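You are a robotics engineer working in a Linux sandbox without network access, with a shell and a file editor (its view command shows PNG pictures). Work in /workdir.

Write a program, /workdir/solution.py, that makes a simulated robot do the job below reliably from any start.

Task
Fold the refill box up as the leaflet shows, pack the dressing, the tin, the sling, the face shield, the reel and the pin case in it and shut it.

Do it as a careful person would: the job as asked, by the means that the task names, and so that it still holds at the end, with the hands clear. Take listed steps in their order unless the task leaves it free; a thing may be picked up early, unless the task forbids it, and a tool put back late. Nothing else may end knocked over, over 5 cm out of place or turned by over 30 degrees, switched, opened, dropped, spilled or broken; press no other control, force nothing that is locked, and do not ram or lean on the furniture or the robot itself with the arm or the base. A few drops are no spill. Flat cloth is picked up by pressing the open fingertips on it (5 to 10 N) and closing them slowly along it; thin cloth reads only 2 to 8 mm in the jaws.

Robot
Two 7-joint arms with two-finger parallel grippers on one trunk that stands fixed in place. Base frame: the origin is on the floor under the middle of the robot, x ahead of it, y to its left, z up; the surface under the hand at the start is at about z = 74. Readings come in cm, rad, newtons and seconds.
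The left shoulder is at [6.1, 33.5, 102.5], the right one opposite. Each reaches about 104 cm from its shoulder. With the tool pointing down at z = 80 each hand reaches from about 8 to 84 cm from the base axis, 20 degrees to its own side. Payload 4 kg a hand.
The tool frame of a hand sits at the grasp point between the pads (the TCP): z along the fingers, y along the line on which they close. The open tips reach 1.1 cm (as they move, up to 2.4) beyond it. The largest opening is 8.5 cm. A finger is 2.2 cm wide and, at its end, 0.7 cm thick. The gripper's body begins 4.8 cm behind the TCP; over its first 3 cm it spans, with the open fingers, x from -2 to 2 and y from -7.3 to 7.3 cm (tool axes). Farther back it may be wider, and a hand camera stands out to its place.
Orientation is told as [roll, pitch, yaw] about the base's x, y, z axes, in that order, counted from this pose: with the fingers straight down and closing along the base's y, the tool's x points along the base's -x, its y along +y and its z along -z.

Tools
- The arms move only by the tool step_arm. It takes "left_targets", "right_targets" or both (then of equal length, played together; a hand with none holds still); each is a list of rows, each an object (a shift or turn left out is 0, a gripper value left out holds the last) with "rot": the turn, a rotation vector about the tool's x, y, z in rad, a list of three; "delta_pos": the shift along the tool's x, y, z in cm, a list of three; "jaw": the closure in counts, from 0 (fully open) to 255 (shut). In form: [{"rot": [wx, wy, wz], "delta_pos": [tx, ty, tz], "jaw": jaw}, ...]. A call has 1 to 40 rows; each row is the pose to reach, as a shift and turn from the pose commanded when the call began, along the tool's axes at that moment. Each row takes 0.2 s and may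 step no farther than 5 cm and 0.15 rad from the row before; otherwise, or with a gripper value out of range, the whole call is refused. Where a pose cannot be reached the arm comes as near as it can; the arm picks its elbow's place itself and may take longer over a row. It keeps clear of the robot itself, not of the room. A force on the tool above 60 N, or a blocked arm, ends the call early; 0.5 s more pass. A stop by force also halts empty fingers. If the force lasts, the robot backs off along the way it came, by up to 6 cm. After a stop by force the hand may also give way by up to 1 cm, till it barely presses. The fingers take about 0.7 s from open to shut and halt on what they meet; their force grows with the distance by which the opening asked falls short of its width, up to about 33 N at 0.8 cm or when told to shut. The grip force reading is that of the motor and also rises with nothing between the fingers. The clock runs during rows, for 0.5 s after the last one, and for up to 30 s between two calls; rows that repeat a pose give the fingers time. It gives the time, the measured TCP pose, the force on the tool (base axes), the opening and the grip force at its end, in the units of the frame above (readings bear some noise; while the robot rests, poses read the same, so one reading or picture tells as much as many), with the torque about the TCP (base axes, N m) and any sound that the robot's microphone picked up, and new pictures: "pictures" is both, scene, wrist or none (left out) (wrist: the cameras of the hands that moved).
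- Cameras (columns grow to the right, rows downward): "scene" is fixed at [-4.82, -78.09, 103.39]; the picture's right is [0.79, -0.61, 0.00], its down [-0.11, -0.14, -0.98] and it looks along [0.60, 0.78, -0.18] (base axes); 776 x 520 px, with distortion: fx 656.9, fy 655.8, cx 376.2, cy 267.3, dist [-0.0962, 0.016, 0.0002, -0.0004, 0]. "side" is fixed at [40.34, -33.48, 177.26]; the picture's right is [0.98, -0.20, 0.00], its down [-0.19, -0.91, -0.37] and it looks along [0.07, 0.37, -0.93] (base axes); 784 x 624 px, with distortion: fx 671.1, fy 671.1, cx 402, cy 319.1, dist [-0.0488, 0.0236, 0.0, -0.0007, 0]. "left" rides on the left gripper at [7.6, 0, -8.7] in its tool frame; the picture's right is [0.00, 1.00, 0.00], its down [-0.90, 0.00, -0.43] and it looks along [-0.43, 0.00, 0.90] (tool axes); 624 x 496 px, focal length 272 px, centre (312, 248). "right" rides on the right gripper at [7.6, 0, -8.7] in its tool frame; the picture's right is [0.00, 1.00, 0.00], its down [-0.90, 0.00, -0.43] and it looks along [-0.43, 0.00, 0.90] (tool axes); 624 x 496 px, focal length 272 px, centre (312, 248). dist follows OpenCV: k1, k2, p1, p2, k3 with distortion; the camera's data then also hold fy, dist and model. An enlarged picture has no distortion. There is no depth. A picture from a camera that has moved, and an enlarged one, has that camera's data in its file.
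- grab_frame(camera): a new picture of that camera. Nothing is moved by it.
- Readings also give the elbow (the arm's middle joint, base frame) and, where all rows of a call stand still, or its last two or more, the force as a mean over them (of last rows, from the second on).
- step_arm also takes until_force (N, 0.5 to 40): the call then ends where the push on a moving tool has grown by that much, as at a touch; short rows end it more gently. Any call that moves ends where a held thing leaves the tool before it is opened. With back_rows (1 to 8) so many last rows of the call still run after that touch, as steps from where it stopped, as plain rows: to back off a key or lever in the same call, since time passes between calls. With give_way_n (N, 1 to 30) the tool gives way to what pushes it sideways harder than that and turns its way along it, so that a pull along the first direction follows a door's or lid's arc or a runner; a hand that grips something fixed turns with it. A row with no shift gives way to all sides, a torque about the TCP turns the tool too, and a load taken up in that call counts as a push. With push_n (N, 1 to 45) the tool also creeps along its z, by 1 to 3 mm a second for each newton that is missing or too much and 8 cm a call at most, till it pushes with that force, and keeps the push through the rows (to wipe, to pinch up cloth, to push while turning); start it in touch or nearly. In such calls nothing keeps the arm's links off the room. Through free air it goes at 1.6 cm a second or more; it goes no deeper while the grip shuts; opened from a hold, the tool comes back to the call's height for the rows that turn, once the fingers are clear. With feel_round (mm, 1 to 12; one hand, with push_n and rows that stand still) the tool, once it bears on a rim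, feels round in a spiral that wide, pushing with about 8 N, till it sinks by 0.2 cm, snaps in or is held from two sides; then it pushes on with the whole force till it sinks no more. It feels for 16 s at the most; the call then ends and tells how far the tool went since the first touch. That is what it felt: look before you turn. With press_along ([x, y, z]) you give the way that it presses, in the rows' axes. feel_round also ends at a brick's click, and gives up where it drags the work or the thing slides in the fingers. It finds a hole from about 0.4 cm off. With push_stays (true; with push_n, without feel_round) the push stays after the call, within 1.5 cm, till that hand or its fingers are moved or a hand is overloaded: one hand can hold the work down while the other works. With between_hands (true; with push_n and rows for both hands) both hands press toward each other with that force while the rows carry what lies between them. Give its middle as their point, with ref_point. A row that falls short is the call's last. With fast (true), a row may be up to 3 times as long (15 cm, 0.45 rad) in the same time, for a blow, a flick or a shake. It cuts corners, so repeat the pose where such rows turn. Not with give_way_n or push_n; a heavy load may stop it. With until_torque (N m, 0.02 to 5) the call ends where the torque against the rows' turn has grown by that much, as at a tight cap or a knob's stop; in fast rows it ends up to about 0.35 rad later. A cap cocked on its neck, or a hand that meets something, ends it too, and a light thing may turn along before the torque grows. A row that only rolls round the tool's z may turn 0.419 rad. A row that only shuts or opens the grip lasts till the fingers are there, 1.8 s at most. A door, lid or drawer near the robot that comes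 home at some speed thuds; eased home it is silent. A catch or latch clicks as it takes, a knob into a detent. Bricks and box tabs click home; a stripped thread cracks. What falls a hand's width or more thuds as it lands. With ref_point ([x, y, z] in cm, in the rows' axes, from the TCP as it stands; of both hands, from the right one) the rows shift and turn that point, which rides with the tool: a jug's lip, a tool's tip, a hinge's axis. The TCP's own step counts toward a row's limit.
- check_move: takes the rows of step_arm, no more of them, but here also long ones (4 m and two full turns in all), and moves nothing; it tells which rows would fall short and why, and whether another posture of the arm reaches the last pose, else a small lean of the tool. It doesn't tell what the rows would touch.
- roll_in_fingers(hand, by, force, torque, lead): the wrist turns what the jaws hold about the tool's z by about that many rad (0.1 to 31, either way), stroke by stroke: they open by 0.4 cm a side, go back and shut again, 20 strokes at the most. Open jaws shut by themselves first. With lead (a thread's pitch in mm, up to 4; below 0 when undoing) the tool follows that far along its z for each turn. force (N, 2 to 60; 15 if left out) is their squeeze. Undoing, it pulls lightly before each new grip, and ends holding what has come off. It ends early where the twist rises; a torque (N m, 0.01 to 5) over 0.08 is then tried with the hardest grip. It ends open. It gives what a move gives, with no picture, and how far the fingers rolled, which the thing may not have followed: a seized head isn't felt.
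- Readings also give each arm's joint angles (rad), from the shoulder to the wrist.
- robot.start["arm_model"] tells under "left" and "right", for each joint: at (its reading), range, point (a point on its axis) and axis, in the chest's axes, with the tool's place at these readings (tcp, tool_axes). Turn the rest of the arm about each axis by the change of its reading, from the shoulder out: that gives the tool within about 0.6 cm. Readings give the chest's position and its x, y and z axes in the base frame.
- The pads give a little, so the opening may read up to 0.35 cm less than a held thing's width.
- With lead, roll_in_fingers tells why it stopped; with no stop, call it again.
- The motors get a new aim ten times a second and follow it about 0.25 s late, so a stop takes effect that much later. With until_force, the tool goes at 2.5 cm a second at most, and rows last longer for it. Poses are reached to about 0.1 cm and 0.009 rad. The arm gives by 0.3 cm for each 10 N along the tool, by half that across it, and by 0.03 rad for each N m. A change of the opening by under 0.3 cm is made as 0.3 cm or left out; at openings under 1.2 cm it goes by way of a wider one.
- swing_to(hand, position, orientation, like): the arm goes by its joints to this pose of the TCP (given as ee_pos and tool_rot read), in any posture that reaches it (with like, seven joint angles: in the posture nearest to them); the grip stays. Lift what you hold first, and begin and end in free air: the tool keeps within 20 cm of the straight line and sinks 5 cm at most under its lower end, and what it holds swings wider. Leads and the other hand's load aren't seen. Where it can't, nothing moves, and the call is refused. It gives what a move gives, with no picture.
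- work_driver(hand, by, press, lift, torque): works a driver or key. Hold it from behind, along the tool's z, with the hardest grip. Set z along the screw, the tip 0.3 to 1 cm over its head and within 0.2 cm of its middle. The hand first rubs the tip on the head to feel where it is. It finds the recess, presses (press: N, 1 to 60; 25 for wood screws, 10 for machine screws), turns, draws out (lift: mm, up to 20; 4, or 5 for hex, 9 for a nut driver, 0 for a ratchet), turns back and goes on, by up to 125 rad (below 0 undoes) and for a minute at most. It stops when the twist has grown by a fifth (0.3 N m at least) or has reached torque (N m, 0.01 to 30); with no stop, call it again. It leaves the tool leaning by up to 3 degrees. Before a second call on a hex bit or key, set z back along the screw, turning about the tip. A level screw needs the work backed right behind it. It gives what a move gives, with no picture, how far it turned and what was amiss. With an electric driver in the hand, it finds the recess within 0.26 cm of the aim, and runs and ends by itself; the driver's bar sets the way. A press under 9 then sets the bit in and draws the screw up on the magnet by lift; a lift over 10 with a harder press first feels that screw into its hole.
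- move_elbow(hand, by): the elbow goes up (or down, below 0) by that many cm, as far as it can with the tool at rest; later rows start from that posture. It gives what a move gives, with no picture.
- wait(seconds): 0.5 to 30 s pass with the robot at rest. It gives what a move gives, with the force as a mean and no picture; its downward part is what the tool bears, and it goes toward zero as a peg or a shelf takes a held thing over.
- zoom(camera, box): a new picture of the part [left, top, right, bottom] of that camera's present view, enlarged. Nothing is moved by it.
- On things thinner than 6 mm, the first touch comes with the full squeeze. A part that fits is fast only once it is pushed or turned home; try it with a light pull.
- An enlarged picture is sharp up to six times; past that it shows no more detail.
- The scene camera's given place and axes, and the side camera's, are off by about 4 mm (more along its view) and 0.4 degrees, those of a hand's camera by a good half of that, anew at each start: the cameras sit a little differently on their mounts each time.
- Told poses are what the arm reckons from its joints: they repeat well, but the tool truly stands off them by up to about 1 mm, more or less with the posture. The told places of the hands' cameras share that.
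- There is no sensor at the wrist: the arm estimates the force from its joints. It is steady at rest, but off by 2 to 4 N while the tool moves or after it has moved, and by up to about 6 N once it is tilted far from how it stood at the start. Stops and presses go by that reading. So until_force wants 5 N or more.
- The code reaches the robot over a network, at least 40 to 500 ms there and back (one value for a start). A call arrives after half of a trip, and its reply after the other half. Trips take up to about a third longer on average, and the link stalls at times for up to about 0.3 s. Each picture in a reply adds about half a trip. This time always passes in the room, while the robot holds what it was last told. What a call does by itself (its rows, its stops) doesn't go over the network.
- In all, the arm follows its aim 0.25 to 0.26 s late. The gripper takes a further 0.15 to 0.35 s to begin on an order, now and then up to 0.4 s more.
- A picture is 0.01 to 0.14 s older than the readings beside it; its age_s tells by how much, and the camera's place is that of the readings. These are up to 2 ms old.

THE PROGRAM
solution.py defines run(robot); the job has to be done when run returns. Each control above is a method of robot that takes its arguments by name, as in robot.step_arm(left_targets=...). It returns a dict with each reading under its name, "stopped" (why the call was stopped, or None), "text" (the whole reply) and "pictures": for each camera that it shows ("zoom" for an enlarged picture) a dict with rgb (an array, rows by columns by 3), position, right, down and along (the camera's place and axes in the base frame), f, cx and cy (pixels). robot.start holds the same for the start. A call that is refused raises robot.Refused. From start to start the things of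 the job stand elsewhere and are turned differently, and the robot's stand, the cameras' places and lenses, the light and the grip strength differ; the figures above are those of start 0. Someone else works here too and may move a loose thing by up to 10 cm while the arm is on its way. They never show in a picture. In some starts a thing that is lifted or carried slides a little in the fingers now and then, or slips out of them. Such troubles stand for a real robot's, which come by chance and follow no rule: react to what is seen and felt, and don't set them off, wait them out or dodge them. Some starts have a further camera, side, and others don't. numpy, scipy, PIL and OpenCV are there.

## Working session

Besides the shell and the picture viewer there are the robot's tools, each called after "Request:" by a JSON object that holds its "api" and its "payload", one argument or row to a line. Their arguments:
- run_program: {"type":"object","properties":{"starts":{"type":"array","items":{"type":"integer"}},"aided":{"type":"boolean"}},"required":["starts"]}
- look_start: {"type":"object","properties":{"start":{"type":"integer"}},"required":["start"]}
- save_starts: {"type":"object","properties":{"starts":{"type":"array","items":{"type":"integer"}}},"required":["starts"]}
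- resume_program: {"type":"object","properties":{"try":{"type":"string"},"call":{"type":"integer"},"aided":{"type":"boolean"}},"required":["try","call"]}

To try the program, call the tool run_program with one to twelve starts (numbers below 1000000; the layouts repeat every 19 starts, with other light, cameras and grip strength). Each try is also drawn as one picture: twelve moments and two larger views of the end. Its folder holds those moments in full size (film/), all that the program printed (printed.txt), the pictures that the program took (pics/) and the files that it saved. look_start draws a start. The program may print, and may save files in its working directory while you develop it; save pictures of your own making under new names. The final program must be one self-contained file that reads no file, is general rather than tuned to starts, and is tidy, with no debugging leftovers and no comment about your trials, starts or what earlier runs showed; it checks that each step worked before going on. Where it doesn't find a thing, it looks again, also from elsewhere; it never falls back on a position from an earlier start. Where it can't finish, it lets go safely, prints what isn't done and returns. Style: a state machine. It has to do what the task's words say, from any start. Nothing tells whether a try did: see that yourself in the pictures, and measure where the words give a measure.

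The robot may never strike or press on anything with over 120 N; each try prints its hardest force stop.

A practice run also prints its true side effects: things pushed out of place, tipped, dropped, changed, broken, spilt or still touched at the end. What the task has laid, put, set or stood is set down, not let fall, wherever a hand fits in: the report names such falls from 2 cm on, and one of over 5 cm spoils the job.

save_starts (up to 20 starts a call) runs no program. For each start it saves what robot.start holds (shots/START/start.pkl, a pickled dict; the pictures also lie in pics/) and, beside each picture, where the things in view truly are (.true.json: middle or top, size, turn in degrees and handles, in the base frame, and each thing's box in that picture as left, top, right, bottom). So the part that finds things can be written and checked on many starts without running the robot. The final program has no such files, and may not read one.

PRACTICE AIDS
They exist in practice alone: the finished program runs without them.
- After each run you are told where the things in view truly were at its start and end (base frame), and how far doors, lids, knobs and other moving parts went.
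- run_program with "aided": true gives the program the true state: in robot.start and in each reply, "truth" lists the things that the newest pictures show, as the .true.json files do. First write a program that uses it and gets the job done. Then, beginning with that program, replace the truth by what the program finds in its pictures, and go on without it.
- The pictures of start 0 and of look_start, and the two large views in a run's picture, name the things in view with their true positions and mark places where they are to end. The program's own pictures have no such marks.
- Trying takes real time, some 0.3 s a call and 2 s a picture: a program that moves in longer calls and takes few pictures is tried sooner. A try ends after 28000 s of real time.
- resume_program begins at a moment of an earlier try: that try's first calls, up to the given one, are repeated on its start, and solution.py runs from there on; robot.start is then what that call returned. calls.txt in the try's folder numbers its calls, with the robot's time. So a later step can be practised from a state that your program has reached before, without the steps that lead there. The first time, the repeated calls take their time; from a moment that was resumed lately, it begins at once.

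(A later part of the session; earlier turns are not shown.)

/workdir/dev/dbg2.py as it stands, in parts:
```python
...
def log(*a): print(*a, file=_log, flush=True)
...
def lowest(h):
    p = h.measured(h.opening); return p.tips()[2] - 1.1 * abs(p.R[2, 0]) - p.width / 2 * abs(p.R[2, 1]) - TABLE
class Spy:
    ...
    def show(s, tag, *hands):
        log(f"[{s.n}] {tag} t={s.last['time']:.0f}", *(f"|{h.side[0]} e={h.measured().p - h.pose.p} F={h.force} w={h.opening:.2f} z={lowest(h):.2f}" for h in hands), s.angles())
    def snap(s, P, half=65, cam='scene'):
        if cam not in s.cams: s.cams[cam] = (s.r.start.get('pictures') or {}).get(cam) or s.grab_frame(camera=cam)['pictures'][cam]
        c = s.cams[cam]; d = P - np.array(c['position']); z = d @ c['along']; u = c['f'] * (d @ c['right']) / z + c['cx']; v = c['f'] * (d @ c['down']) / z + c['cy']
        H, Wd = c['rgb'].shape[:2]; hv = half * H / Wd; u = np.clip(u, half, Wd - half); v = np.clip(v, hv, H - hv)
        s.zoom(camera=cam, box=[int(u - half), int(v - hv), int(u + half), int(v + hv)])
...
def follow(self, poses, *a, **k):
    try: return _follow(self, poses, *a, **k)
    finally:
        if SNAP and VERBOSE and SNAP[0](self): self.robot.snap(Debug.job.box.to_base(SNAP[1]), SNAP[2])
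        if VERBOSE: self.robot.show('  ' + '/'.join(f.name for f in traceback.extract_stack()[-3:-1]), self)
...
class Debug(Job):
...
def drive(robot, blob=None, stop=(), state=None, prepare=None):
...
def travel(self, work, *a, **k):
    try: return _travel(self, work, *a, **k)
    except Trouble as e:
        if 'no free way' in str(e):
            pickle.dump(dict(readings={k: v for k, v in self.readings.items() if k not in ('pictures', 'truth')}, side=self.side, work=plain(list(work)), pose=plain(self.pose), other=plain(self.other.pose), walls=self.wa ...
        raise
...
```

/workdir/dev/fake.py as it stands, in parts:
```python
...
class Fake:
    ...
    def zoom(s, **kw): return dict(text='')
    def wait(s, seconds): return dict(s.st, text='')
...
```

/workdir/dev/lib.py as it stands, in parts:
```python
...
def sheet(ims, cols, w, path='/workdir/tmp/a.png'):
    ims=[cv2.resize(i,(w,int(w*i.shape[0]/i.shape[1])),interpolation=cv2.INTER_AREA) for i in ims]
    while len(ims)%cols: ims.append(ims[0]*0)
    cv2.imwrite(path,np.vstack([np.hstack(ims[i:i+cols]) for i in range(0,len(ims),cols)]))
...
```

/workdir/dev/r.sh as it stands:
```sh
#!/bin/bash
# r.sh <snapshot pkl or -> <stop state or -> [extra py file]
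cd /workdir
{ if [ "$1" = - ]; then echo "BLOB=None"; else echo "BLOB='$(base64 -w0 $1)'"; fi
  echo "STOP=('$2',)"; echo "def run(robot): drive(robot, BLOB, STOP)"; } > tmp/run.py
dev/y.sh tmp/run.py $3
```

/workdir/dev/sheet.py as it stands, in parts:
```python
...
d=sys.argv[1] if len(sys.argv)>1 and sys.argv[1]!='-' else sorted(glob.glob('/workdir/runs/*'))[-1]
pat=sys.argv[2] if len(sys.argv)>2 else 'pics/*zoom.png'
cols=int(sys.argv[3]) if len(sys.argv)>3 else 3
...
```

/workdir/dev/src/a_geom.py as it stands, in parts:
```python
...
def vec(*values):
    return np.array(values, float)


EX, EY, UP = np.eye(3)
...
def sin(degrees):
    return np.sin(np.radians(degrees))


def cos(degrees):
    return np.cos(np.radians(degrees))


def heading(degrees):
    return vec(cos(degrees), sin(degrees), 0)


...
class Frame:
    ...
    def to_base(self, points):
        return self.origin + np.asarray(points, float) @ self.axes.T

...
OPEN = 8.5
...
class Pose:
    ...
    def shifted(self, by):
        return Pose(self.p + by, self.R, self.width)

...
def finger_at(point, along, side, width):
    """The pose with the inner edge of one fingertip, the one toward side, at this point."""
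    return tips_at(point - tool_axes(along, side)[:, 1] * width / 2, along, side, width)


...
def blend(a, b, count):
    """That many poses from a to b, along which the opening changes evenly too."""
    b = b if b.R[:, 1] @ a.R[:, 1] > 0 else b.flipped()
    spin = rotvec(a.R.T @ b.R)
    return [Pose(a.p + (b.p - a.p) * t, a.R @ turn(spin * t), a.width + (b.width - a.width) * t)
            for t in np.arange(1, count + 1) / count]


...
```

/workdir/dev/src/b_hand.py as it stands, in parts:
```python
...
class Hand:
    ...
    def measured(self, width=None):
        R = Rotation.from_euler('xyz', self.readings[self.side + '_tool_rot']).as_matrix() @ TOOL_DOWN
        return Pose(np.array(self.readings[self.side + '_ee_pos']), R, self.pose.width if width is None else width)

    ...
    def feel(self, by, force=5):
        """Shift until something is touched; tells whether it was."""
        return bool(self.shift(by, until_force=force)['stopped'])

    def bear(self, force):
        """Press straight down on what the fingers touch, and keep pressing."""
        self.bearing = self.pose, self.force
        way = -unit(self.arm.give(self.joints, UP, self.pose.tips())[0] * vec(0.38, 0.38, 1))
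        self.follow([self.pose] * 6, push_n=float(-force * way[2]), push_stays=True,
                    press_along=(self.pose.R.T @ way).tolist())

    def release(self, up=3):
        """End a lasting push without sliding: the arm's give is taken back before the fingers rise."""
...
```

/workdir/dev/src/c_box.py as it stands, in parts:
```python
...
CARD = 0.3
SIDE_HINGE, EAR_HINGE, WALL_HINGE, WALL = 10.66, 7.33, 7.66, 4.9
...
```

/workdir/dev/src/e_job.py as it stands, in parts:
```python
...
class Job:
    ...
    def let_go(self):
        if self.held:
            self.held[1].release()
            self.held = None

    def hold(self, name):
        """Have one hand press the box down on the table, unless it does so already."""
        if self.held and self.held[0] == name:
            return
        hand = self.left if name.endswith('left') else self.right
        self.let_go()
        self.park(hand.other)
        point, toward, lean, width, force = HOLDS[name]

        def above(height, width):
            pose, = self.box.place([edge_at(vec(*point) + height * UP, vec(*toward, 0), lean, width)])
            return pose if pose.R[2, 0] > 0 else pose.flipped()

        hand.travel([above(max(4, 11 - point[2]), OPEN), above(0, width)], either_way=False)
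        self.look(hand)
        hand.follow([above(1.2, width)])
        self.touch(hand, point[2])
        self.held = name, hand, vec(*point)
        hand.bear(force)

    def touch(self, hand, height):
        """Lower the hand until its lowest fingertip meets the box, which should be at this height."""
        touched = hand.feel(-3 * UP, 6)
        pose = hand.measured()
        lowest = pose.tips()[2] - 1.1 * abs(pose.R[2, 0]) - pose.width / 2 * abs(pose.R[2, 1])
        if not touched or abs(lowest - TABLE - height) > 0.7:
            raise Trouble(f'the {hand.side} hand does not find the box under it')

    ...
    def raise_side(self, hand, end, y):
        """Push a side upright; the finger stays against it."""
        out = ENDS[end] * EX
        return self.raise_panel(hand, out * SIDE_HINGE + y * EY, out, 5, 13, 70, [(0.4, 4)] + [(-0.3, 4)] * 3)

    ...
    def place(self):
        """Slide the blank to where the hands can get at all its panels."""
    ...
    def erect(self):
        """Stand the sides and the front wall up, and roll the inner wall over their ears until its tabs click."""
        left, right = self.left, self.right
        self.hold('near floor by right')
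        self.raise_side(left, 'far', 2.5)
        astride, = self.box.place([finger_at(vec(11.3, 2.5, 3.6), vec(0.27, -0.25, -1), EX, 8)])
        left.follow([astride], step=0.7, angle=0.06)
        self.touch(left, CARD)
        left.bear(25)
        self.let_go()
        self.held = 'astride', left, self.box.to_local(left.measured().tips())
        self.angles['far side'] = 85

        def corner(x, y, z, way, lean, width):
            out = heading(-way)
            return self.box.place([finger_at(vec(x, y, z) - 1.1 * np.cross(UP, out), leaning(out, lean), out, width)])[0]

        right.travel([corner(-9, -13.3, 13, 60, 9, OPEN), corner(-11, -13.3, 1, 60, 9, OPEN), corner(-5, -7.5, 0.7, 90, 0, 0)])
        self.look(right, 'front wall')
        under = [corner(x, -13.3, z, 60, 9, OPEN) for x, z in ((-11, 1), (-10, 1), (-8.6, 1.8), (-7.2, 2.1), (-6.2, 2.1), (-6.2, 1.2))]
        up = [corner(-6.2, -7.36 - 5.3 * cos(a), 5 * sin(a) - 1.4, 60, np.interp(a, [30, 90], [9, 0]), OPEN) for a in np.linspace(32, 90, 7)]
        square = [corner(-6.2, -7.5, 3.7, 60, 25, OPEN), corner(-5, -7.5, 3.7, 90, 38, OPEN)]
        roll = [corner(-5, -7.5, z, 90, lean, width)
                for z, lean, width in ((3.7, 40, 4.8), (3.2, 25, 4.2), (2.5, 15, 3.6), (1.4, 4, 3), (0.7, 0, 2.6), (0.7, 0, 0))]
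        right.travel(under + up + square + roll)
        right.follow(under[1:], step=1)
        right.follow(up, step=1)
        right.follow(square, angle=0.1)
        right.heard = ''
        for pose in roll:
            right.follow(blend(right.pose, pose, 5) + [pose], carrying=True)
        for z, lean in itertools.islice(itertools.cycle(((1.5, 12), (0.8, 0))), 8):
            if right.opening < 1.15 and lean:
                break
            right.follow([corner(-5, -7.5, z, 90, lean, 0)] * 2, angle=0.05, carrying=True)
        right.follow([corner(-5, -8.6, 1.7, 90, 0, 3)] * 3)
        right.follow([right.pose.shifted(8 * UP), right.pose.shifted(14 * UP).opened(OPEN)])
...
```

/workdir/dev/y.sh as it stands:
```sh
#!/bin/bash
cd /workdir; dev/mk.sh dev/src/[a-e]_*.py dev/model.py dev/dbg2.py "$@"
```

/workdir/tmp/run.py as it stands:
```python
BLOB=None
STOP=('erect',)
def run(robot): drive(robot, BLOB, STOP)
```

Request:
{"api": "resume_program", "payload": {
  "try": "049_start1",
  "call": 108,
  "aided": true
}}

```text
start 1: the program ran to its end; ended at 328 s after 64 calls; force stops 0; side effects: rf right side is still touched; rf is still touched; picture: runs/050_start1/film.png
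truly, at the start (base frame, cm): refill box middle [38.1, 17.8, 74.1], turned -86.0 degrees; dressing middle [53.8, -25.0, 75.3], turned -60.0 degrees; refill box inside top [38.3, 17.8, 74.3], turned -86.0 degrees; tin middle [49.4, -16.8, 75.3], turned -67.0 degrees; sling middle [46.2, -29.1, 75.4], turned -57.0 degrees; face shield middle [38.7, -33.2, 75.3], turned -65.0 degrees; reel middle [41.8, -20.8, 75.2], turned -64.0 degrees; pin case middle [34.2, -24.9, 75.2], turned -61.0 degrees; refill box right lid wing middle [58.9, 7.0, 74.1], turned to 0.0 degrees (shut 90.0, open 0.0); refill box right back ear middle [49.0, 5.4, 74.1], turned to 0.0 degrees (shut 90.0, open 0.0); refill box lid middle [57.8, 19.1, 74.1], turned to 0.0 degrees (shut 90.0, open 0.0); refill box back wall middle [48.2, 18.5, 74.1], turned to -0.0 degrees (shut 90.0, open 0.0); refill box right side middle [38.9, 4.7, 74.1], turned to 0.0 degrees (shut 90.0, open 0.0); refill box lid flap middle [67.0, 19.6, 74.1], turned to 0.0 degrees (shut 90.0, open 0.0); refill tray middle [44.0, -25.0, 74.6], turned -62.0 degrees; refill box left lid wing middle [57.4, 31.1, 74.1], turned to 0.0 degrees (shut 90.0, open 0.0)
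truly, at the end (base frame, cm): refill box middle [45.5, 20.6, 74.1], turned -12.0 degrees; dressing middle [53.8, -25.0, 75.3], turned -60.0 degrees; refill box inside top [45.5, 20.7, 74.3], turned -12.0 degrees; tin middle [49.4, -16.8, 75.3], turned -67.0 degrees; sling middle [46.2, -29.1, 75.4], turned -57.0 degrees; face shield middle [38.7, -33.2, 75.3], turned -65.0 degrees; reel middle [41.8, -20.8, 75.2], turned -64.0 degrees; pin case middle [34.2, -24.9, 75.2], turned -61.0 degrees; refill box right side middle [55.8, 18.4, 76.6], turned to 91.9 degrees (shut 90.0, open 0.0); refill box right back ear middle [54.6, 26.2, 76.5], turned to 89.4 degrees (shut 90.0, open 0.0); refill box right front ear middle [51.5, 11.8, 76.5], turned to 88.9 degrees (shut 90.0, open 0.0); refill box back wall middle [47.5, 30.5, 74.2], turned to 0.0 degrees (shut 90.0, open 0.0); refill box front wall middle [43.5, 10.8, 75.1], turned to 22.5 degrees (shut 90.0, open 0.0); refill box inner wall middle [43.0, 8.6, 78.7], turned to 71.5 degrees (shut 90.0, open 0.0); refill box wall top middle [43.0, 8.3, 76.2], turned to 9.8 degrees (shut 90.0, open 0.0); refill box left front ear middle [34.4, 15.4, 77.9], turned to 89.6 degrees (shut 90.0, open 0.0)
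truly, parts that move: refill box right lid wing turns from 90 (shut) to 0 (open) degrees: 0 at the start, 0 to 0 on the way, 0 at the end; refill box right back ear turns from 90 (shut) to 0 (open) degrees: 0 at the start, 0 to 89.6 on the way, 89.4 at the end; refill box lid turns from 90 (shut) to 0 (open) degrees: 0 at the start, 0 to 0 on the way, -0 at the end; refill box back wall turns from 90 (shut) to 0 (open) degrees: -0 at the start, -0 to -0 on the way, 0 at the end; refill box right side turns from 90 (shut) to 0 (open) degrees: 0 at the start, 0 to 92 on the way, 91.9 at the end; refill box lid flap turns from 90 (shut) to 0 (open) degrees: 0 at the start, 0 to 0.1 on the way, 0.1 at the end; refill box left lid wing turns from 90 (shut) to 0 (open) degrees: 0 at the start, 0 to 0 on the way, 0 at the end; refill box left front ear turns from 90 (shut) to 0 (open) degrees: 89.7 at the start, 84.5 to 104.7 on the way, 89.6 at the end
```

```bash
cd /workdir && cat > dev/l.sh <<'E'
#!/bin/bash
# l.sh <width> <cols> <px> [first call] [run dir]
cd /workdir; d=${5:-$(ls -d runs/* | tail -1)}
awk -v n=${4:-0} '{ if (match($0,/^\[[0-9]+\]/)) on = (substr($0,2,RLENGTH-2)+0 >= n); if (on || n==0) print }' $d/log.txt | sed -E 's/e=\[0. 0. 0.\] //g; s/  */ /g; s/\[ /[/g; s/ \]/]/g; s/(LBE|RBE|RFE)=(8[5-9]|9[0-3]) //g; s/ t=[0-9]+//' | cut -c1-${1:-190}
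ls $d/pics/*zoom.png >/dev/null 2>&1 && python3 dev/sheet.py - 'pics/*zoom.png' ${2:-3} ${3:-520}; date
E
cat dev/sheet.py; dev/l.sh 200 4 400
```

```text
import sys,glob,cv2,numpy as np
d=sys.argv[1] if len(sys.argv)>1 and sys.argv[1]!='-' else sorted(glob.glob('/workdir/runs/*'))[-1]
pat=sys.argv[2] if len(sys.argv)>2 else 'pics/*zoom.png'
cols=int(sys.argv[3]) if len(sys.argv)>3 else 3
w=int(sys.argv[4]) if len(sys.argv)>4 else 520
fs=sorted(glob.glob(d+'/'+pat))
if len(sys.argv)>5: fs=eval('fs['+sys.argv[5]+']')
ims=[]
for f in fs:
    im=cv2.imread(f); im=cv2.convertScaleAbs(im,alpha=min(2.5,215/np.percentile(im,97)))
    im=cv2.resize(im,(w,int(w*im.shape[0]/im.shape[1])),interpolation=cv2.INTER_AREA); cv2.putText(im,f.split('/')[-1][:-4],(3,14),0,.5,(0,0,255),1); ims.append(im)
H=max(i.shape[0] for i in ims); ims=[np.pad(i,((0,H-i.shape[0]),(0,0),(0,0))) for i in ims]
while len(ims)%cols: ims.append(ims[0]*0)
cv2.imwrite('/workdir/tmp/b.png',np.vstack([np.hstack(ims[i:i+cols]) for i in range(0,len(ims),cols)]))
[108] STATE raise_near_side FW=35 IW=84 LFE=90 WT=10 box=47.0,17.1,-2
[109] travel/travel |r e=[0.03 0.01 -0.08] F=[0. 1. -0.9] w=8.47 z=11.89 FW=35 LFE=90 box=47.0,17.1,-2
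[110] LOOK [47.07 16.65 -2.06] err [0.07 -0.45 -0.06] 0.96 1103
[111] raise_panel/lift |r e=[0.02 -0.01 -0.08] F=[0.4 0.4 -1.3] w=8.47 z=1.09 FW=35 LFE=90 box=47.0,17.0,-2
[112] feel/shift |r F=[1.1 -0.2 0.] w=8.47 z=-0.01 FW=35 LFE=90 box=47.0,17.0,-2
[113] raise_panel/lift |r e=[-0.88 0.12 0.06] F=[-9.9 1. 1.] w=8.52 z=-0.00 FW=35 LFE=90 box=47.1,17.0,-2
[114] raise_panel/lift |r e=[-1.15 0.13 0.01] F=[-13.4 -0.5 2.8] w=8.56 z=-0.01 FW=35 LFE=90 box=47.2,17.0,-1
[115] raise_panel/lift |r e=[-0.98 0.01 -0.02] F=[-11.9 -2.5 2.2] w=8.56 z=3.11 FW=34 IW=84 LFE=90 LS=40 box=47.3,17.0,-1
[116] raise_side/raise_panel |r e=[-0.11 -0.02 -0.08] F=[0.8 0.3 0.9] w=8.47 z=0.03 FW=34 LFE=90 LS=15 box=47.3,17.0,-1
[117] raise_side/raise_panel |r e=[-0.28 0.06 -0.08] F=[-1.7 0.3 -2.2] w=8.52 z=3.97 FW=34 IW=84 LFE=90 LS=92 box=47.4,17.0,-1
[118] drive/raise_near_side |r e=[-0.06 0.01 0.02] F=[-0.5 2.6 -0.9] w=8.47 z=14.03 FW=34 LFE=90 LS=46 box=47.4,17.0,-1
[119] LOOK [47.32 16.58 -0.94] err [-0.08 -0.42 0.06] 0.97 1231 near side=46(46)
[119] STATE erect FW=34 LFE=90 LS=46 box=47.4,17.0,-1
 (120 step_arm) stopped in row 2 (left hand): the held thing left the tool; the commanded pose is now the measured one
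[121] let_go/release |l e=[-0.05 -0.03 0.04] F=[0.3 -1.5 -0.6] w=4.99 z=3.21 FW=34 LFE=90 LS=46 box=47.2,16.9,-1
[122] travel/travel |l e=[0.05 0.08 -0.05] F=[0.2 -0.2 0.9] w=8.47 z=21.83 FW=34 IW=84 LFE=90 LS=46 WT=10 box=47.2,16.9,-1
[123] travel/travel |r e=[-0. 0.06 0.01] F=[0.6 1. -1.5] w=8.47 z=10.98 FW=34 IW=84 LFE=90 LS=46 WT=10 box=47.2,16.9,-1
[124] LOOK [47.27 16.58 -1.19] err [0.07 -0.32 -0.19] 0.99 1189
[125] erect/hold |r e=[-0.04 -0.03 -0.04] F=[1.1 -0.4 -0.2] w=4.99 z=1.45 FW=34 IW=84 LFE=90 LS=46 WT=10 box=47.2,16.9,-1
[126] feel/shift |r F=[-1.4 -1.4 1.1] w=4.99 z=0.28 FW=34 IW=84 LFE=86 LS=46 WT=10 box=47.1,16.9,-1
[127] hold/bear |r F=[-1.6 -4.9 34.2] w=5.28 z=0.20 FW=34 IW=84 LFE=85 LS=46 WT=10 box=47.1,16.9,-1
[128] travel/travel |l e=[0.08 0.1 -0.1] F=[-0.5 -0.4 -0.5] w=8.47 z=11.88 FW=34 IW=84 LFE=85 LS=46 WT=10 box=47.2,16.9,-1
[129] LOOK [47.12 16.63 -1.31] err [-0.08 -0.27 -0.31] 0.96 849
[130] raise_panel/lift |l e=[0.07 0.09 -0.08] F=[0.5 -0.1 1.5] w=8.47 z=1.09 FW=34 IW=84 LFE=85 LS=46 box=47.2,16.9,-1
[131] feel/shift |l F=[-1. -0.8 2.5] w=8.47 z=0.01 FW=34 IW=84 LFE=84 LS=46 box=47.2,16.9,-1
[132] raise_panel/lift |l e=[0.8 0.08 0.19] F=[12.4 0.4 1.4] w=8.56 z=0.17 FW=34 IW=84 LFE=84 LS=46 RS=2 box=47.1,16.9,-1
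[133] raise_panel/lift |l e=[0.57 0.14 0.27] F=[9.1 1. 3.6] w=8.56 z=3.41 FW=34 IW=84 LFE=84 LS=46 RS=44 box=47.1,17.0,-1
[134] raise_side/raise_panel |l e=[-0.03 0.02 -0.1] F=[0.3 -1.3 0.8] w=8.47 z=0.02 FW=34 IW=84 LFE=84 LS=46 RS=18 box=47.1,17.0,-1
[135] raise_side/raise_panel |l e=[0.43 0.03 -0.11] F=[9.7 0.4 -2.3] w=8.52 z=3.95 FW=34 LFE=84 LS=46 RS=92 box=47.1,17.0,-1
[136] drive/erect |l e=[0.08 -0.11 0.08] F=[1.8 0.1 3.2] w=8.08 z=1.46 FW=34 LFE=84 LS=46 RS=86 box=47.1,17.0,-1
[137] feel/shift |l F=[1.2 1.1 3.9] w=8.08 z=0.41 FW=34 LFE=84 LS=46 RS=89 box=47.1,17.0,-1
[138] erect/bear |l F=[5. -0.2 20.] w=8.47 z=-0.14 FW=34 LFE=84 LS=46 RS=92 box=47.1,17.0,-1
 (139 step_arm) stopped in row 2 (right hand): the held thing left the tool; the commanded pose is now the measured one
[140] let_go/release |r e=[-0.09 0.06 -0.11] F=[-5.6 0.8 -3.7] w=4.99 z=3.05 FW=34 IW=84 LFE=84 LS=46 RS=91 box=46.4,17.1,-1
[143] travel/travel |r e=[0.26 -0.03 0.22] F=[-0.7 -0.5 0.3] w=8.47 z=13.17 FW=34 IW=84 LFE=84 RS=92 WT=10 box=46.3,17.1,-1
[144] LOOK [46.27 16.8 -1.06] err [-0.03 -0.3 -0.06] 0.99 569 front wall=33(34)
[146] travel/travel |r e=[0.12 -0.04 0.25] F=[0. 1.3 0.] w=8.47 z=1.20 FW=34 LFE=84 LS=46 RS=92 WT=10 box=46.3,17.1,-1
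[148] drive/erect |r e=[-0.25 0.1 0.48] F=[-4. -0.2 3.4] w=8.52 z=1.62 FW=34 IW=84 LFE=88 LS=92 RS=92 WT=10 box=46.3,17.1,-1
[150] drive/erect |r e=[-0.82 -0.21 -0.03] F=[-13.5 -5.3 -0.6] w=8.56 z=3.55 FW=55 IW=84 LFE=89 LS=92 RS=92 WT=10 box=46.1,19.3,-9
[152] drive/erect |r e=[0.23 -0.05 0.18] F=[-2.6 -1.5 -0.8] w=8.52 z=3.85 FW=55 IW=82 LFE=90 RS=92 WT=10 box=46.0,19.1,-9
[154] drive/erect |r e=[0.2 -0.05 -0.01] F=[-1.1 0.1 -1.6] w=5.35 z=3.58 FW=52 IW=94 LFE=92 RS=92 WT=2 box=45.9,19.0,-8
[156] drive/erect |r e=[0.24 -0.12 0.3] F=[-3.1 -2.7 1.9] w=5.28 z=3.41 FW=50 IW=106 LFE=102 RS=92 WT=9 box=45.9,19.0,-8
[158] drive/erect |r e=[0.23 -0.1 0.79] F=[-2.3 -4.6 10.] w=5.33 z=3.26 FW=48 IW=112 LFE=104 RS=92 WT=11 box=45.9,19.0,-8
[160] drive/erect |r e=[0.27 0.04 1.65] F=[-4.9 -6.8 23.] w=5.33 z=3.25 FW=49 IW=112 LFE=105 RS=92 WT=11 box=45.9,19.0,-8
[162] drive/erect |r e=[-0.03 -0.74 0.52] F=[-6.9 -16.7 9.4] w=4.24 z=1.33 FW=30 IW=102 LFE=90 RS=92 WT=9 box=45.8,20.0,-10
[164] drive/erect |r e=[0.05 -0.31 0.46] F=[-2.6 -6. 4.5] w=2.95 z=1.17 FW=24 IW=76 LFE=90 RS=92 WT=17 box=45.8,20.0,-10
[166] drive/erect |r e=[0.02 -0.46 0.48] F=[-3.5 -10.1 7.] w=2.04 z=1.72 FW=23 IW=52 LFE=90 RS=92 WT=16 box=45.8,20.0,-10
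[168] drive/erect |r e=[-0.26 -0.76 0.28] F=[-8.8 -15.1 8.] w=0.84 z=1.01 FW=9 IW=63 LFE=90 RS=92 WT=23 box=45.8,20.7,-11
[170] drive/erect |r e=[0.14 -0.04 0.19] F=[-0.6 2.9 -0.6] w=3.00 z=1.88 FW=22 IW=72 LFE=90 RS=92 WT=10 box=45.5,20.6,-12
[172] drive/erect |r e=[0.26 -0.06 0.18] F=[-0.2 1.5 -0.5] w=8.52 z=17.12 FW=22 IW=72 LFE=90 RS=92 WT=10 box=45.5,20.6,-12
Traceback (most recent call last):
 File "solution.py", line 1091, in drive
 state = j.step(state) if hasattr(j, 'step') else getattr(j, state)()
 ~~~~~~~~~~~~~~~~~^^
 File "solution.py", line 993, in erect
 raise Trouble('the tabs have not clicked')
<run_path>.Trouble: the tabs have not clicked

[172] EXC |l e=[-0.4 0.56 -1.25] F=[2.7 4.4 24.5] w=8.47 z=-1.41 |r e=[0.26 -0.06 0.18] F=[-0.2 1.5 -0.5] w=8.52 z=17.12 FW=22 IW=72 LFE=90 RS=92 WT=10 box=45.5,20.6,-12
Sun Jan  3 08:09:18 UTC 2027
```

View /workdir/tmp/b.png

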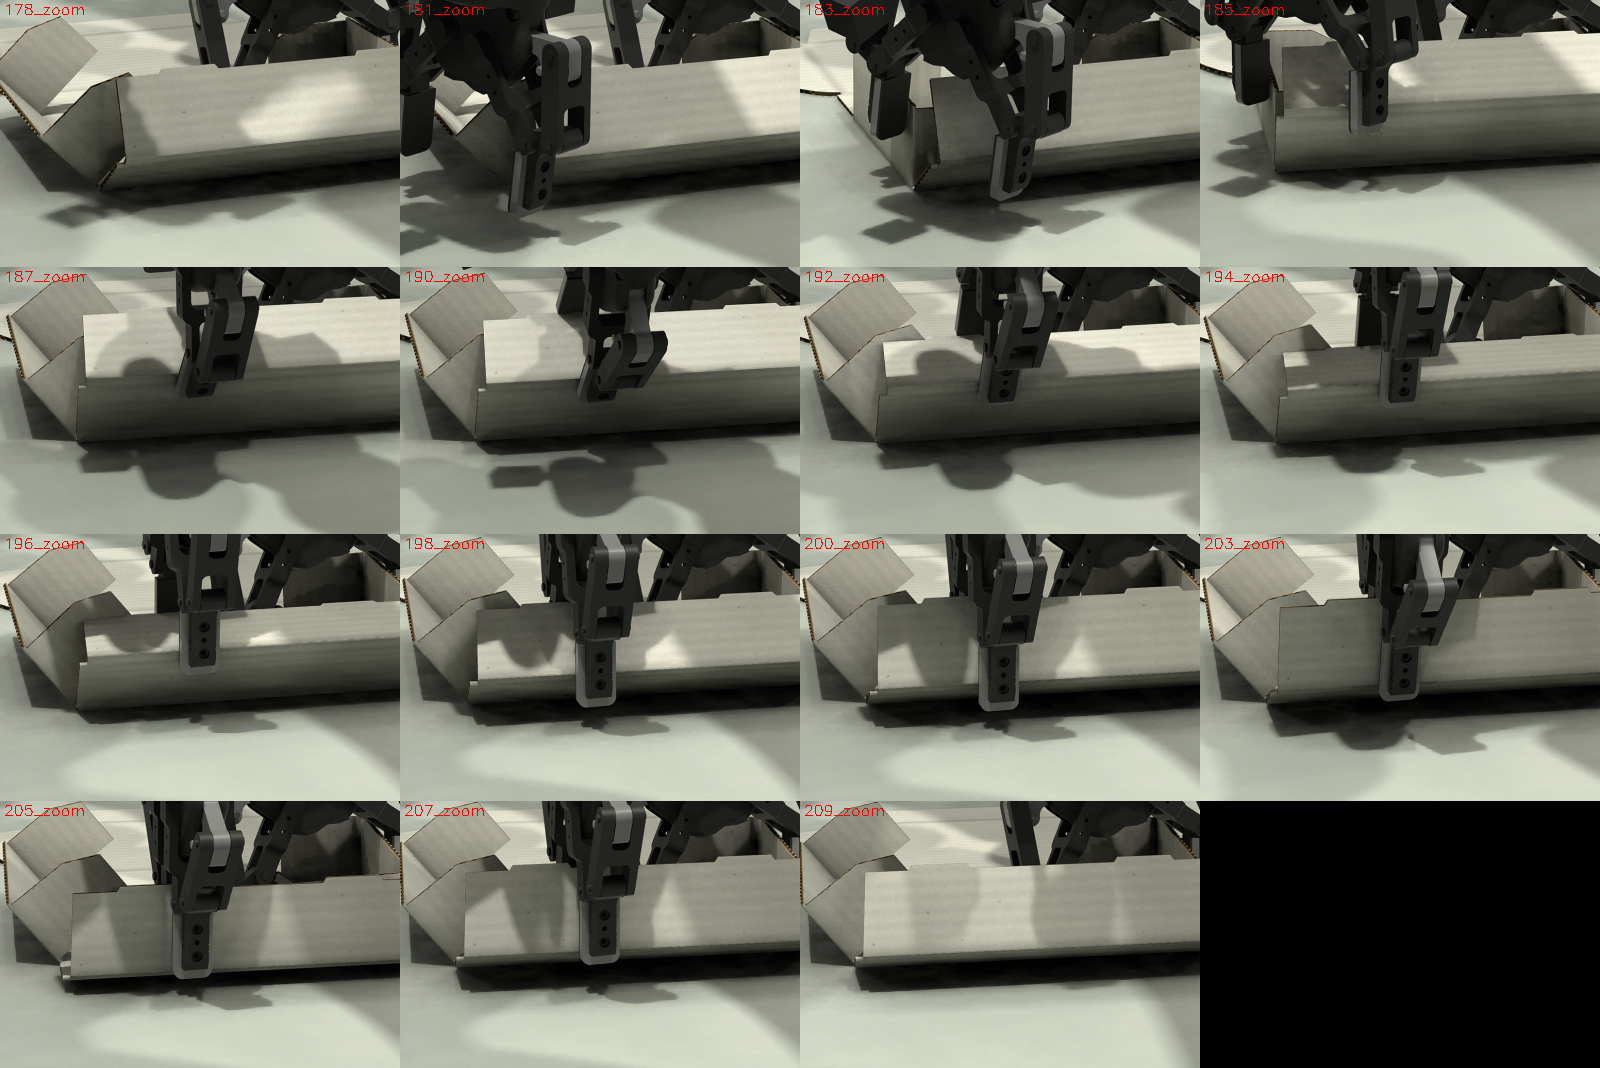

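```bash
cd /workdir && cat > tmp/x.py <<'E'
VERBOSE=False
def run(robot):
    j=drive(robot,BLOB,('erect',)); R=j.right; S=j.robot
    at=functools.partial(j.finger, -EX*SIDE_HINGE-EY, -EX)
    def arc(a,r=4,o=0): return at(r*cos(a)+o, r*sin(a)+.2)
    def state(tag):
        S.wait(seconds=2); S.grab_frame(camera='right'); S.show(tag,R)
    R.follow([at(5.2,9),at(5.2,2.6)])
    def up(dwell):
        R.follow([at(5.2,2.6),at(2.4,3),at(.4,4)]+[at(-.4,4)]*3); S.show('up',R)
        for _ in range(dwell): S.wait(seconds=30)
        R.follow([at(2,3.6),at(5.2,3.6)]); state('rest')
    up(0); up(2)
    for back in (28,40):
        R.follow([at(5.5,8),at(1.5,8),at(2.2,6),at(4.2*cos(back)-.7,4.2*sin(back)+.4)]+[at(4.2*cos(back)-.7,4.2*sin(back)+.4)]*5); S.show('pressed back',R)
        R.follow([at(1.5,8),at(5.8,8)]); state('rest after back')
        R.follow([at(5.8,2)]); up(0)
E
dev/r.sh runs/050_start1/s119.pkl - tmp/x.py
```

```text
(no output)
```

Request:
{"api": "resume_program", "payload": {
  "try": "050_start1",
  "call": 119,
  "aided": true
}}

```text
start 1: the program ran to its end; ended at 346 s after 29 calls; force stops 0; side effects: rf is still touched; picture: runs/051_start1/film.png
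truly, at the start (base frame, cm): refill box middle [38.1, 17.8, 74.1], turned -86.0 degrees; dressing middle [53.8, -25.0, 75.3], turned -60.0 degrees; refill box inside top [38.3, 17.8, 74.3], turned -86.0 degrees; tin middle [49.4, -16.8, 75.3], turned -67.0 degrees; sling middle [46.2, -29.1, 75.4], turned -57.0 degrees; face shield middle [38.7, -33.2, 75.3], turned -65.0 degrees; reel middle [41.8, -20.8, 75.2], turned -64.0 degrees; pin case middle [34.2, -24.9, 75.2], turned -61.0 degrees; refill box right lid wing middle [58.9, 7.0, 74.1], turned to 0.0 degrees (shut 90.0, open 0.0); refill box right back ear middle [49.0, 5.4, 74.1], turned to 0.0 degrees (shut 90.0, open 0.0); refill box lid middle [57.8, 19.1, 74.1], turned to 0.0 degrees (shut 90.0, open 0.0); refill box back wall middle [48.2, 18.5, 74.1], turned to -0.0 degrees (shut 90.0, open 0.0); refill box right side middle [38.9, 4.7, 74.1], turned to 0.0 degrees (shut 90.0, open 0.0); refill box lid flap middle [67.0, 19.6, 74.1], turned to 0.0 degrees (shut 90.0, open 0.0); refill tray middle [44.0, -25.0, 74.6], turned -62.0 degrees; refill box left lid wing middle [57.4, 31.1, 74.1], turned to 0.0 degrees (shut 90.0, open 0.0)
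truly, at the end (base frame, cm): refill box middle [47.5, 16.9, 74.1], turned -1.0 degrees; dressing middle [53.8, -25.0, 75.3], turned -60.0 degrees; refill box inside top [47.5, 17.0, 74.3], turned -1.0 degrees; tin middle [49.4, -16.8, 75.3], turned -67.0 degrees; sling middle [46.2, -29.1, 75.4], turned -57.0 degrees; face shield middle [38.7, -33.2, 75.3], turned -65.0 degrees; reel middle [41.8, -20.8, 75.2], turned -64.0 degrees; pin case middle [34.2, -24.9, 75.2], turned -61.0 degrees; refill box left side middle [35.4, 17.1, 76.1], turned to 53.5 degrees (shut 90.0, open 0.0); refill box back wall middle [47.7, 27.0, 74.2], turned to 0.0 degrees (shut 90.0, open 0.0); refill box left front ear middle [37.6, 9.7, 77.9], turned to 89.6 degrees (shut 90.0, open 0.0); refill box left back ear middle [37.7, 24.4, 77.8], turned to 89.5 degrees (shut 90.0, open 0.0); refill box right back ear middle [60.7, 24.0, 76.9], turned to 89.5 degrees (shut 90.0, open 0.0); refill box right side middle [60.6, 16.6, 74.2], turned to 0.0 degrees (shut 90.0, open 0.0); refill box lid middle [47.9, 36.6, 74.2], turned to -0.0 degrees (shut 90.0, open 0.0); refill box front wall middle [47.3, 7.2, 75.5], turned to 34.3 degrees (shut 90.0, open 0.0)
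truly, parts that move: refill box right lid wing turns from 90 (shut) to 0 (open) degrees: 0 at the start, 0 to 0 on the way, 0 at the end; refill box right back ear turns from 90 (shut) to 0 (open) degrees: 0 at the start, 0 to 89.6 on the way, 89.5 at the end; refill box lid turns from 90 (shut) to 0 (open) degrees: 0 at the start, 0 to 0 on the way, -0 at the end; refill box back wall turns from 90 (shut) to 0 (open) degrees: -0 at the start, -0 to -0 on the way, 0 at the end; refill box right side turns from 90 (shut) to 0 (open) degrees: 0 at the start, 0 to 0 on the way, 0 at the end; refill box lid flap turns from 90 (shut) to 0 (open) degrees: 0 at the start, 0 to 0 on the way, 0 at the end; refill box left lid wing turns from 90 (shut) to 0 (open) degrees: 0 at the start, 0 to 0 on the way, 0 at the end; refill box inner wall turns from 90 (shut) to 0 (open) degrees: 83.7 at the start, 83.7 to 83.7 on the way, 83.7 at the end
```

```bash
cd /workdir && dev/l.sh 200
```

```text
[119] STATE erect FW=34 IW=84 LFE=90 LS=46 WT=10 box=47.4,17.0,-1
[121] up |r e=[-0.32 0.1 0.02] F=[-3.3 2. 0.9] w=8.52 z=4.04 FW=34 IW=84 LFE=90 LS=92 box=47.4,16.9,-1
[124] rest |r e=[-0.04 -0.02 0.04] F=[-0.3 0.5 -0.9] w=8.47 z=3.61 FW=34 LFE=90 LS=49 box=47.4,16.9,-1
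[125] up |r e=[-0.29 0.01 -0.07] F=[-4.3 1.3 -0.2] w=8.52 z=3.94 FW=34 IW=84 LFE=90 LS=92 box=47.4,16.9,-1
[130] rest |r e=[-0.07 0. -0.] F=[-0.4 0.1 -0.8] w=8.47 z=3.57 FW=34 LFE=90 LS=54 box=47.5,16.9,-1
[131] pressed back |r e=[-0.73 0.1 0.28] F=[-8.1 -2.6 7.] w=8.56 z=2.74 FW=34 IW=84 LFE=90 LS=33 box=47.5,16.9,-1
[134] rest after back |r e=[-0.02 -0.02 -0.04] F=[1.7 1.5 0.4] w=8.47 z=7.93 FW=34 LFE=90 LS=49 box=47.5,16.9,-1
[136] up |r e=[-0.18 0.01 0.01] F=[-3.7 3.8 0.3] w=8.52 z=4.02 FW=34 IW=84 LFE=90 LS=92 box=47.5,16.9,-1
[139] rest |r e=[-0.08 0.02 0.01] F=[0. -0.3 -0.7] w=8.47 z=3.58 FW=34 LFE=90 LS=54 box=47.5,16.9,-1
[140] pressed back |r e=[-0.04 0.01 -0.04] F=[-0.5 -0.6 0.5] w=8.47 z=3.03 FW=34 IW=84 LFE=90 LS=39 box=47.5,16.9,-1
[143] rest after back |r e=[-0.06 0.01 -0.02] F=[1.2 -0.7 -1.5] w=8.47 z=7.95 FW=34 LFE=90 LS=42 box=47.5,16.9,-1
[145] up |r e=[-0.16 0.04 -0.02] F=[-4.6 0.6 2.7] w=8.52 z=3.99 FW=34 IW=84 LFE=90 LS=92 box=47.5,16.9,-1
[148] rest |r e=[-0.01 0.01 -0.03] F=[-0.5 0. -1.] w=8.47 z=3.54 FW=34 LFE=90 LS=54 box=47.5,16.9,-1
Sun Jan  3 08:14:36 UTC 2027
```

```bash
cd /workdir && cat > tmp/x.py <<'E'
VERBOSE=False
def run(robot):
    j=drive(robot,BLOB,('erect',)); R=j.right; L=j.left; S=j.robot
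    j.hold('near floor by right')
    for w,tx,ty in ((8,.27,.25),(8,.15,.6),(6.5,.27,.25),(6.5,.18,.6),(5,.25,.25),(5,.22,.6)):
        P,=j.box.place([finger_at(vec(0,19,1.8),vec(tx,-ty,-1),-EX,w)])
        L.travel([P.shifted(2*UP),P],height=8); L.feel(-3*UP,6); z0=lowest(L); p0=L.measured().p
        L.bear(35); S.show('w=%s tx=%s ty=%s z0=%.2f d=%s'%(w,tx,ty,z0,L.measured().p-p0),L)
        S.wait(seconds=6); S.show('   later d=%s'%(L.measured().p-p0),L)
        S.snap(j.box.to_base(vec(3,19,4)),55)
        L.release(4)
E
dev/r.sh runs/050_start1/s119.pkl - tmp/x.py
```

```text
(no output)
```

Request:
{"api": "resume_program", "payload": {
  "try": "050_start1",
  "call": 119,
  "aided": true
}}

```text
start 1: the program ran to its end; ended at 357 s after 50 calls; force stops 0; side effects: rf is still touched; picture: runs/052_start1/film.png
truly, at the start (base frame, cm): refill box middle [38.1, 17.8, 74.1], turned -86.0 degrees; dressing middle [53.8, -25.0, 75.3], turned -60.0 degrees; refill box inside top [38.3, 17.8, 74.3], turned -86.0 degrees; tin middle [49.4, -16.8, 75.3], turned -67.0 degrees; sling middle [46.2, -29.1, 75.4], turned -57.0 degrees; face shield middle [38.7, -33.2, 75.3], turned -65.0 degrees; reel middle [41.8, -20.8, 75.2], turned -64.0 degrees; pin case middle [34.2, -24.9, 75.2], turned -61.0 degrees; refill box right lid wing middle [58.9, 7.0, 74.1], turned to 0.0 degrees (shut 90.0, open 0.0); refill box right back ear middle [49.0, 5.4, 74.1], turned to 0.0 degrees (shut 90.0, open 0.0); refill box lid middle [57.8, 19.1, 74.1], turned to 0.0 degrees (shut 90.0, open 0.0); refill box back wall middle [48.2, 18.5, 74.1], turned to -0.0 degrees (shut 90.0, open 0.0); refill box right side middle [38.9, 4.7, 74.1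], turned to 0.0 degrees (shut 90.0, open 0.0); refill box lid flap middle [67.0, 19.6, 74.1], turned to 0.0 degrees (shut 90.0, open 0.0); refill tray middle [44.0, -25.0, 74.6], turned -62.0 degrees; refill box left lid wing middle [57.4, 31.1, 74.1], turned to 0.0 degrees (shut 90.0, open 0.0)
truly, at the end (base frame, cm): refill box middle [47.1, 16.9, 74.1], turned -2.0 degrees; dressing middle [53.8, -25.0, 75.3], turned -60.0 degrees; refill box inside top [47.1, 17.1, 74.3], turned -2.0 degrees; tin middle [49.4, -16.8, 75.3], turned -67.0 degrees; sling middle [46.2, -29.1, 75.4], turned -57.0 degrees; face shield middle [38.7, -33.2, 75.3], turned -65.0 degrees; reel middle [41.8, -20.8, 75.2], turned -64.0 degrees; pin case middle [34.2, -24.9, 75.2], turned -61.0 degrees; refill box lid middle [47.7, 36.7, 74.1], turned to -0.0 degrees (shut 90.0, open 0.0); refill box left side middle [34.8, 17.3, 75.9], turned to 46.1 degrees (shut 90.0, open 0.0); refill box left front ear middle [36.6, 9.6, 77.9], turned to 83.6 degrees (shut 90.0, open 0.0); refill box left back ear middle [37.0, 24.6, 77.8], turned to 89.5 degrees (shut 90.0, open 0.0); refill box front wall middle [46.8, 7.2, 75.5], turned to 34.3 degrees (shut 90.0, open 0.0); refill box lid flap middle [47.9, 45.8, 74.2], turned to 0.1 degrees (shut 90.0, open 0.0); refill box back wall middle [47.4, 27.1, 74.1], turned to 0.0 degrees (shut 90.0, open 0.0); refill box inner wall middle [46.8, 6.2, 79.3], turned to 83.7 degrees (shut 90.0, open 0.0)
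truly, parts that move: refill box right lid wing turns from 90 (shut) to 0 (open) degrees: 0 at the start, 0 to 0.1 on the way, 0.1 at the end; refill box right back ear turns from 90 (shut) to 0 (open) degrees: 0 at the start, 0 to 89.5 on the way, 89.5 at the end; refill box lid turns from 90 (shut) to 0 (open) degrees: 0 at the start, 0 to 0 on the way, -0 at the end; refill box back wall turns from 90 (shut) to 0 (open) degrees: -0 at the start, -0 to -0 on the way, 0 at the end; refill box right side turns from 90 (shut) to 0 (open) degrees: 0 at the start, 0 to 0 on the way, 0 at the end; refill box lid flap turns from 90 (shut) to 0 (open) degrees: 0 at the start, 0 to 0.1 on the way, 0.1 at the end; refill box left lid wing turns from 90 (shut) to 0 (open) degrees: 0 at the start, 0 to 0 on the way, 0 at the end; refill box left front ear turns from 90 (shut) to 0 (open) degrees: 89.6 at the start, 83.6 to 89.6 on the way, 83.6 at the end
```

```bash
cd /workdir && dev/l.sh 200 | sed 's/FW=.*box/box/'
```

```text
[119] STATE erect box=47.4,17.0,-1
 (120 step_arm) stopped in row 2 (left hand): the held thing left the tool; the commanded pose is now the measured one
[124] LOOK [47.32 16.53 -1.06] err [0.12 -0.37 -0.06] 0.99 1159
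[130] w=8 tx=0.27 ty=0.25 z0=0.46 d=[-1.36 -0.28 -2.] |l F=[-6.2 -2. 29.7] w=8.11 z=-1.49 box=47.1,16.9,-2
[131] later d=[-1.36 -0.28 -2.] |l F=[-6.2 -2. 29.7] w=8.11 z=-1.49 box=47.1,16.9,-2
[137] w=8 tx=0.15 ty=0.6 z0=0.30 d=[-0.86 -0.38 -0.87] |l F=[-10.7 -6.3 35.3] w=8.45 z=-0.37 box=47.1,16.9,-2
[138] later d=[-0.86 -0.38 -0.87] |l F=[-10.7 -6.3 35.3] w=8.45 z=-0.37 box=47.1,16.9,-2
 (140 step_arm) stopped in row 2 (left hand): the held thing left the tool; the commanded pose is now the measured one
[144] w=6.5 tx=0.27 ty=0.25 z0=0.55 d=[-0.59 -0.12 -1.94] |l F=[-3. -2.9 26.6] w=6.91 z=-1.41 box=47.1,16.9,-2
[145] later d=[-0.59 -0.12 -1.94] |l F=[-3. -2.9 26.6] w=6.91 z=-1.41 box=47.1,16.9,-2
 (147 step_arm) stopped in row 2 (left hand): the held thing left the tool; the commanded pose is now the measured one
[151] w=6.5 tx=0.18 ty=0.6 z0=0.30 d=[-0.27 -0.4 -1.08] |l F=[-1.2 -6.2 27.2] w=7.00 z=-0.75 box=47.1,16.9,-2
[152] later d=[-0.27 -0.4 -1.08] |l F=[-1.2 -6.2 27.2] w=7.00 z=-0.75 box=47.1,16.9,-2
 (154 step_arm) stopped in row 2 (left hand): the held thing left the tool; the commanded pose is now the measured one
[158] w=5 tx=0.25 ty=0.25 z0=0.58 d=[-0.4 -0.19 -1.62] |l F=[0.9 -2.5 28.9] w=5.44 z=-1.08 box=47.1,16.9,-2
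[159] later d=[-0.4 -0.19 -1.62] |l F=[0.9 -2.5 28.9] w=5.44 z=-1.08 box=47.1,16.9,-2
 (161 step_arm) stopped in row 2 (left hand): the held thing left the tool; the commanded pose is now the measured one
[165] w=5 tx=0.22 ty=0.6 z0=0.32 d=[-0.29 -0.34 -0.98] |l F=[-2.5 -6.3 28.4] w=5.35 z=-0.68 box=47.1,16.9,-2
[166] later d=[-0.29 -0.34 -0.98] |l F=[-2.5 -6.3 28.4] w=5.35 z=-0.68 box=47.1,16.9,-2
 (168 step_arm) stopped in row 2 (left hand): the held thing left the tool; the commanded pose is now the measured one
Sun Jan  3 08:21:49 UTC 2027
```

View /workdir/tmp/b.png

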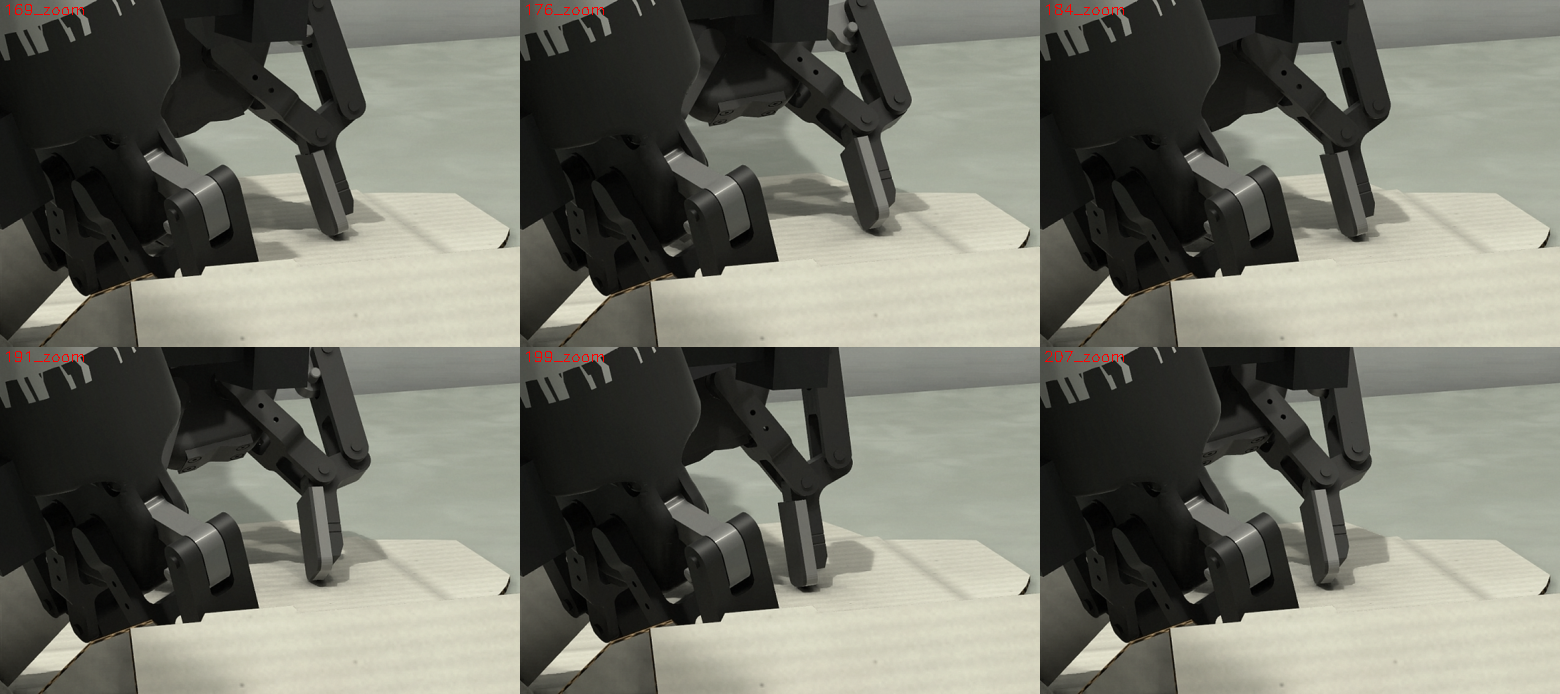

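```bash
cd /workdir && python3 - <<'E'
p='dev/src/e_job.py'; s=open(p).read()
old=s[s.index("        self.raise_side(left, 'far', 2.5)"):s.index("        self.let_go()\n        self.held = 'astride'")]
new='''        self.raise_side(left, 'far', 4.5)
        astride, = self.box.place([finger_at(vec(12.2, 5.2, 1.6), -UP, heading(35), OPEN)])
        left.follow([astride], step=0.7, angle=0.08)
        self.touch(left, CARD)
        left.bear(40)
'''
s=s.replace(old,new)
old=s[s.index("        up = [corner(-6.2, -7.36"):s.index("        roll = [corner(")]
new='''        up = [corner(x, y, z, 60, lean, width) for x, y, z, lean, width in (
            (-6.3, -12.2, 1.7, 9, OPEN), (-6.3, -10.9, 3, 5, OPEN), (-7.1, -9.4, 3.6, 2, 6.8), (-8.2, -7.5, 3.7, 0, 4.6))]
        square = [corner(-8.2, -7.5, 3.7, 60, 25, OPEN), corner(-5, -7.5, 3.7, 90, 38, OPEN)]
'''
s=s.replace(old,new)
s=s.replace('''        right.follow(up, step=1)
        right.follow(square, angle=0.1)
''','''        for pose in up + square:
            right.follow(blend(right.pose, pose, 7) + [pose], carrying=True)
''')
open(p,'w').write(s)
E
cat > tmp/x.py <<'E'
SNAP=(lambda h: h.side=='right' and Debug.job.held and Debug.job.held[0]=='astride', vec(-3,-5,3), 80)
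E
dev/r.sh runs/050_start1/s119.pkl - tmp/x.py
```

```text
(no output)
```

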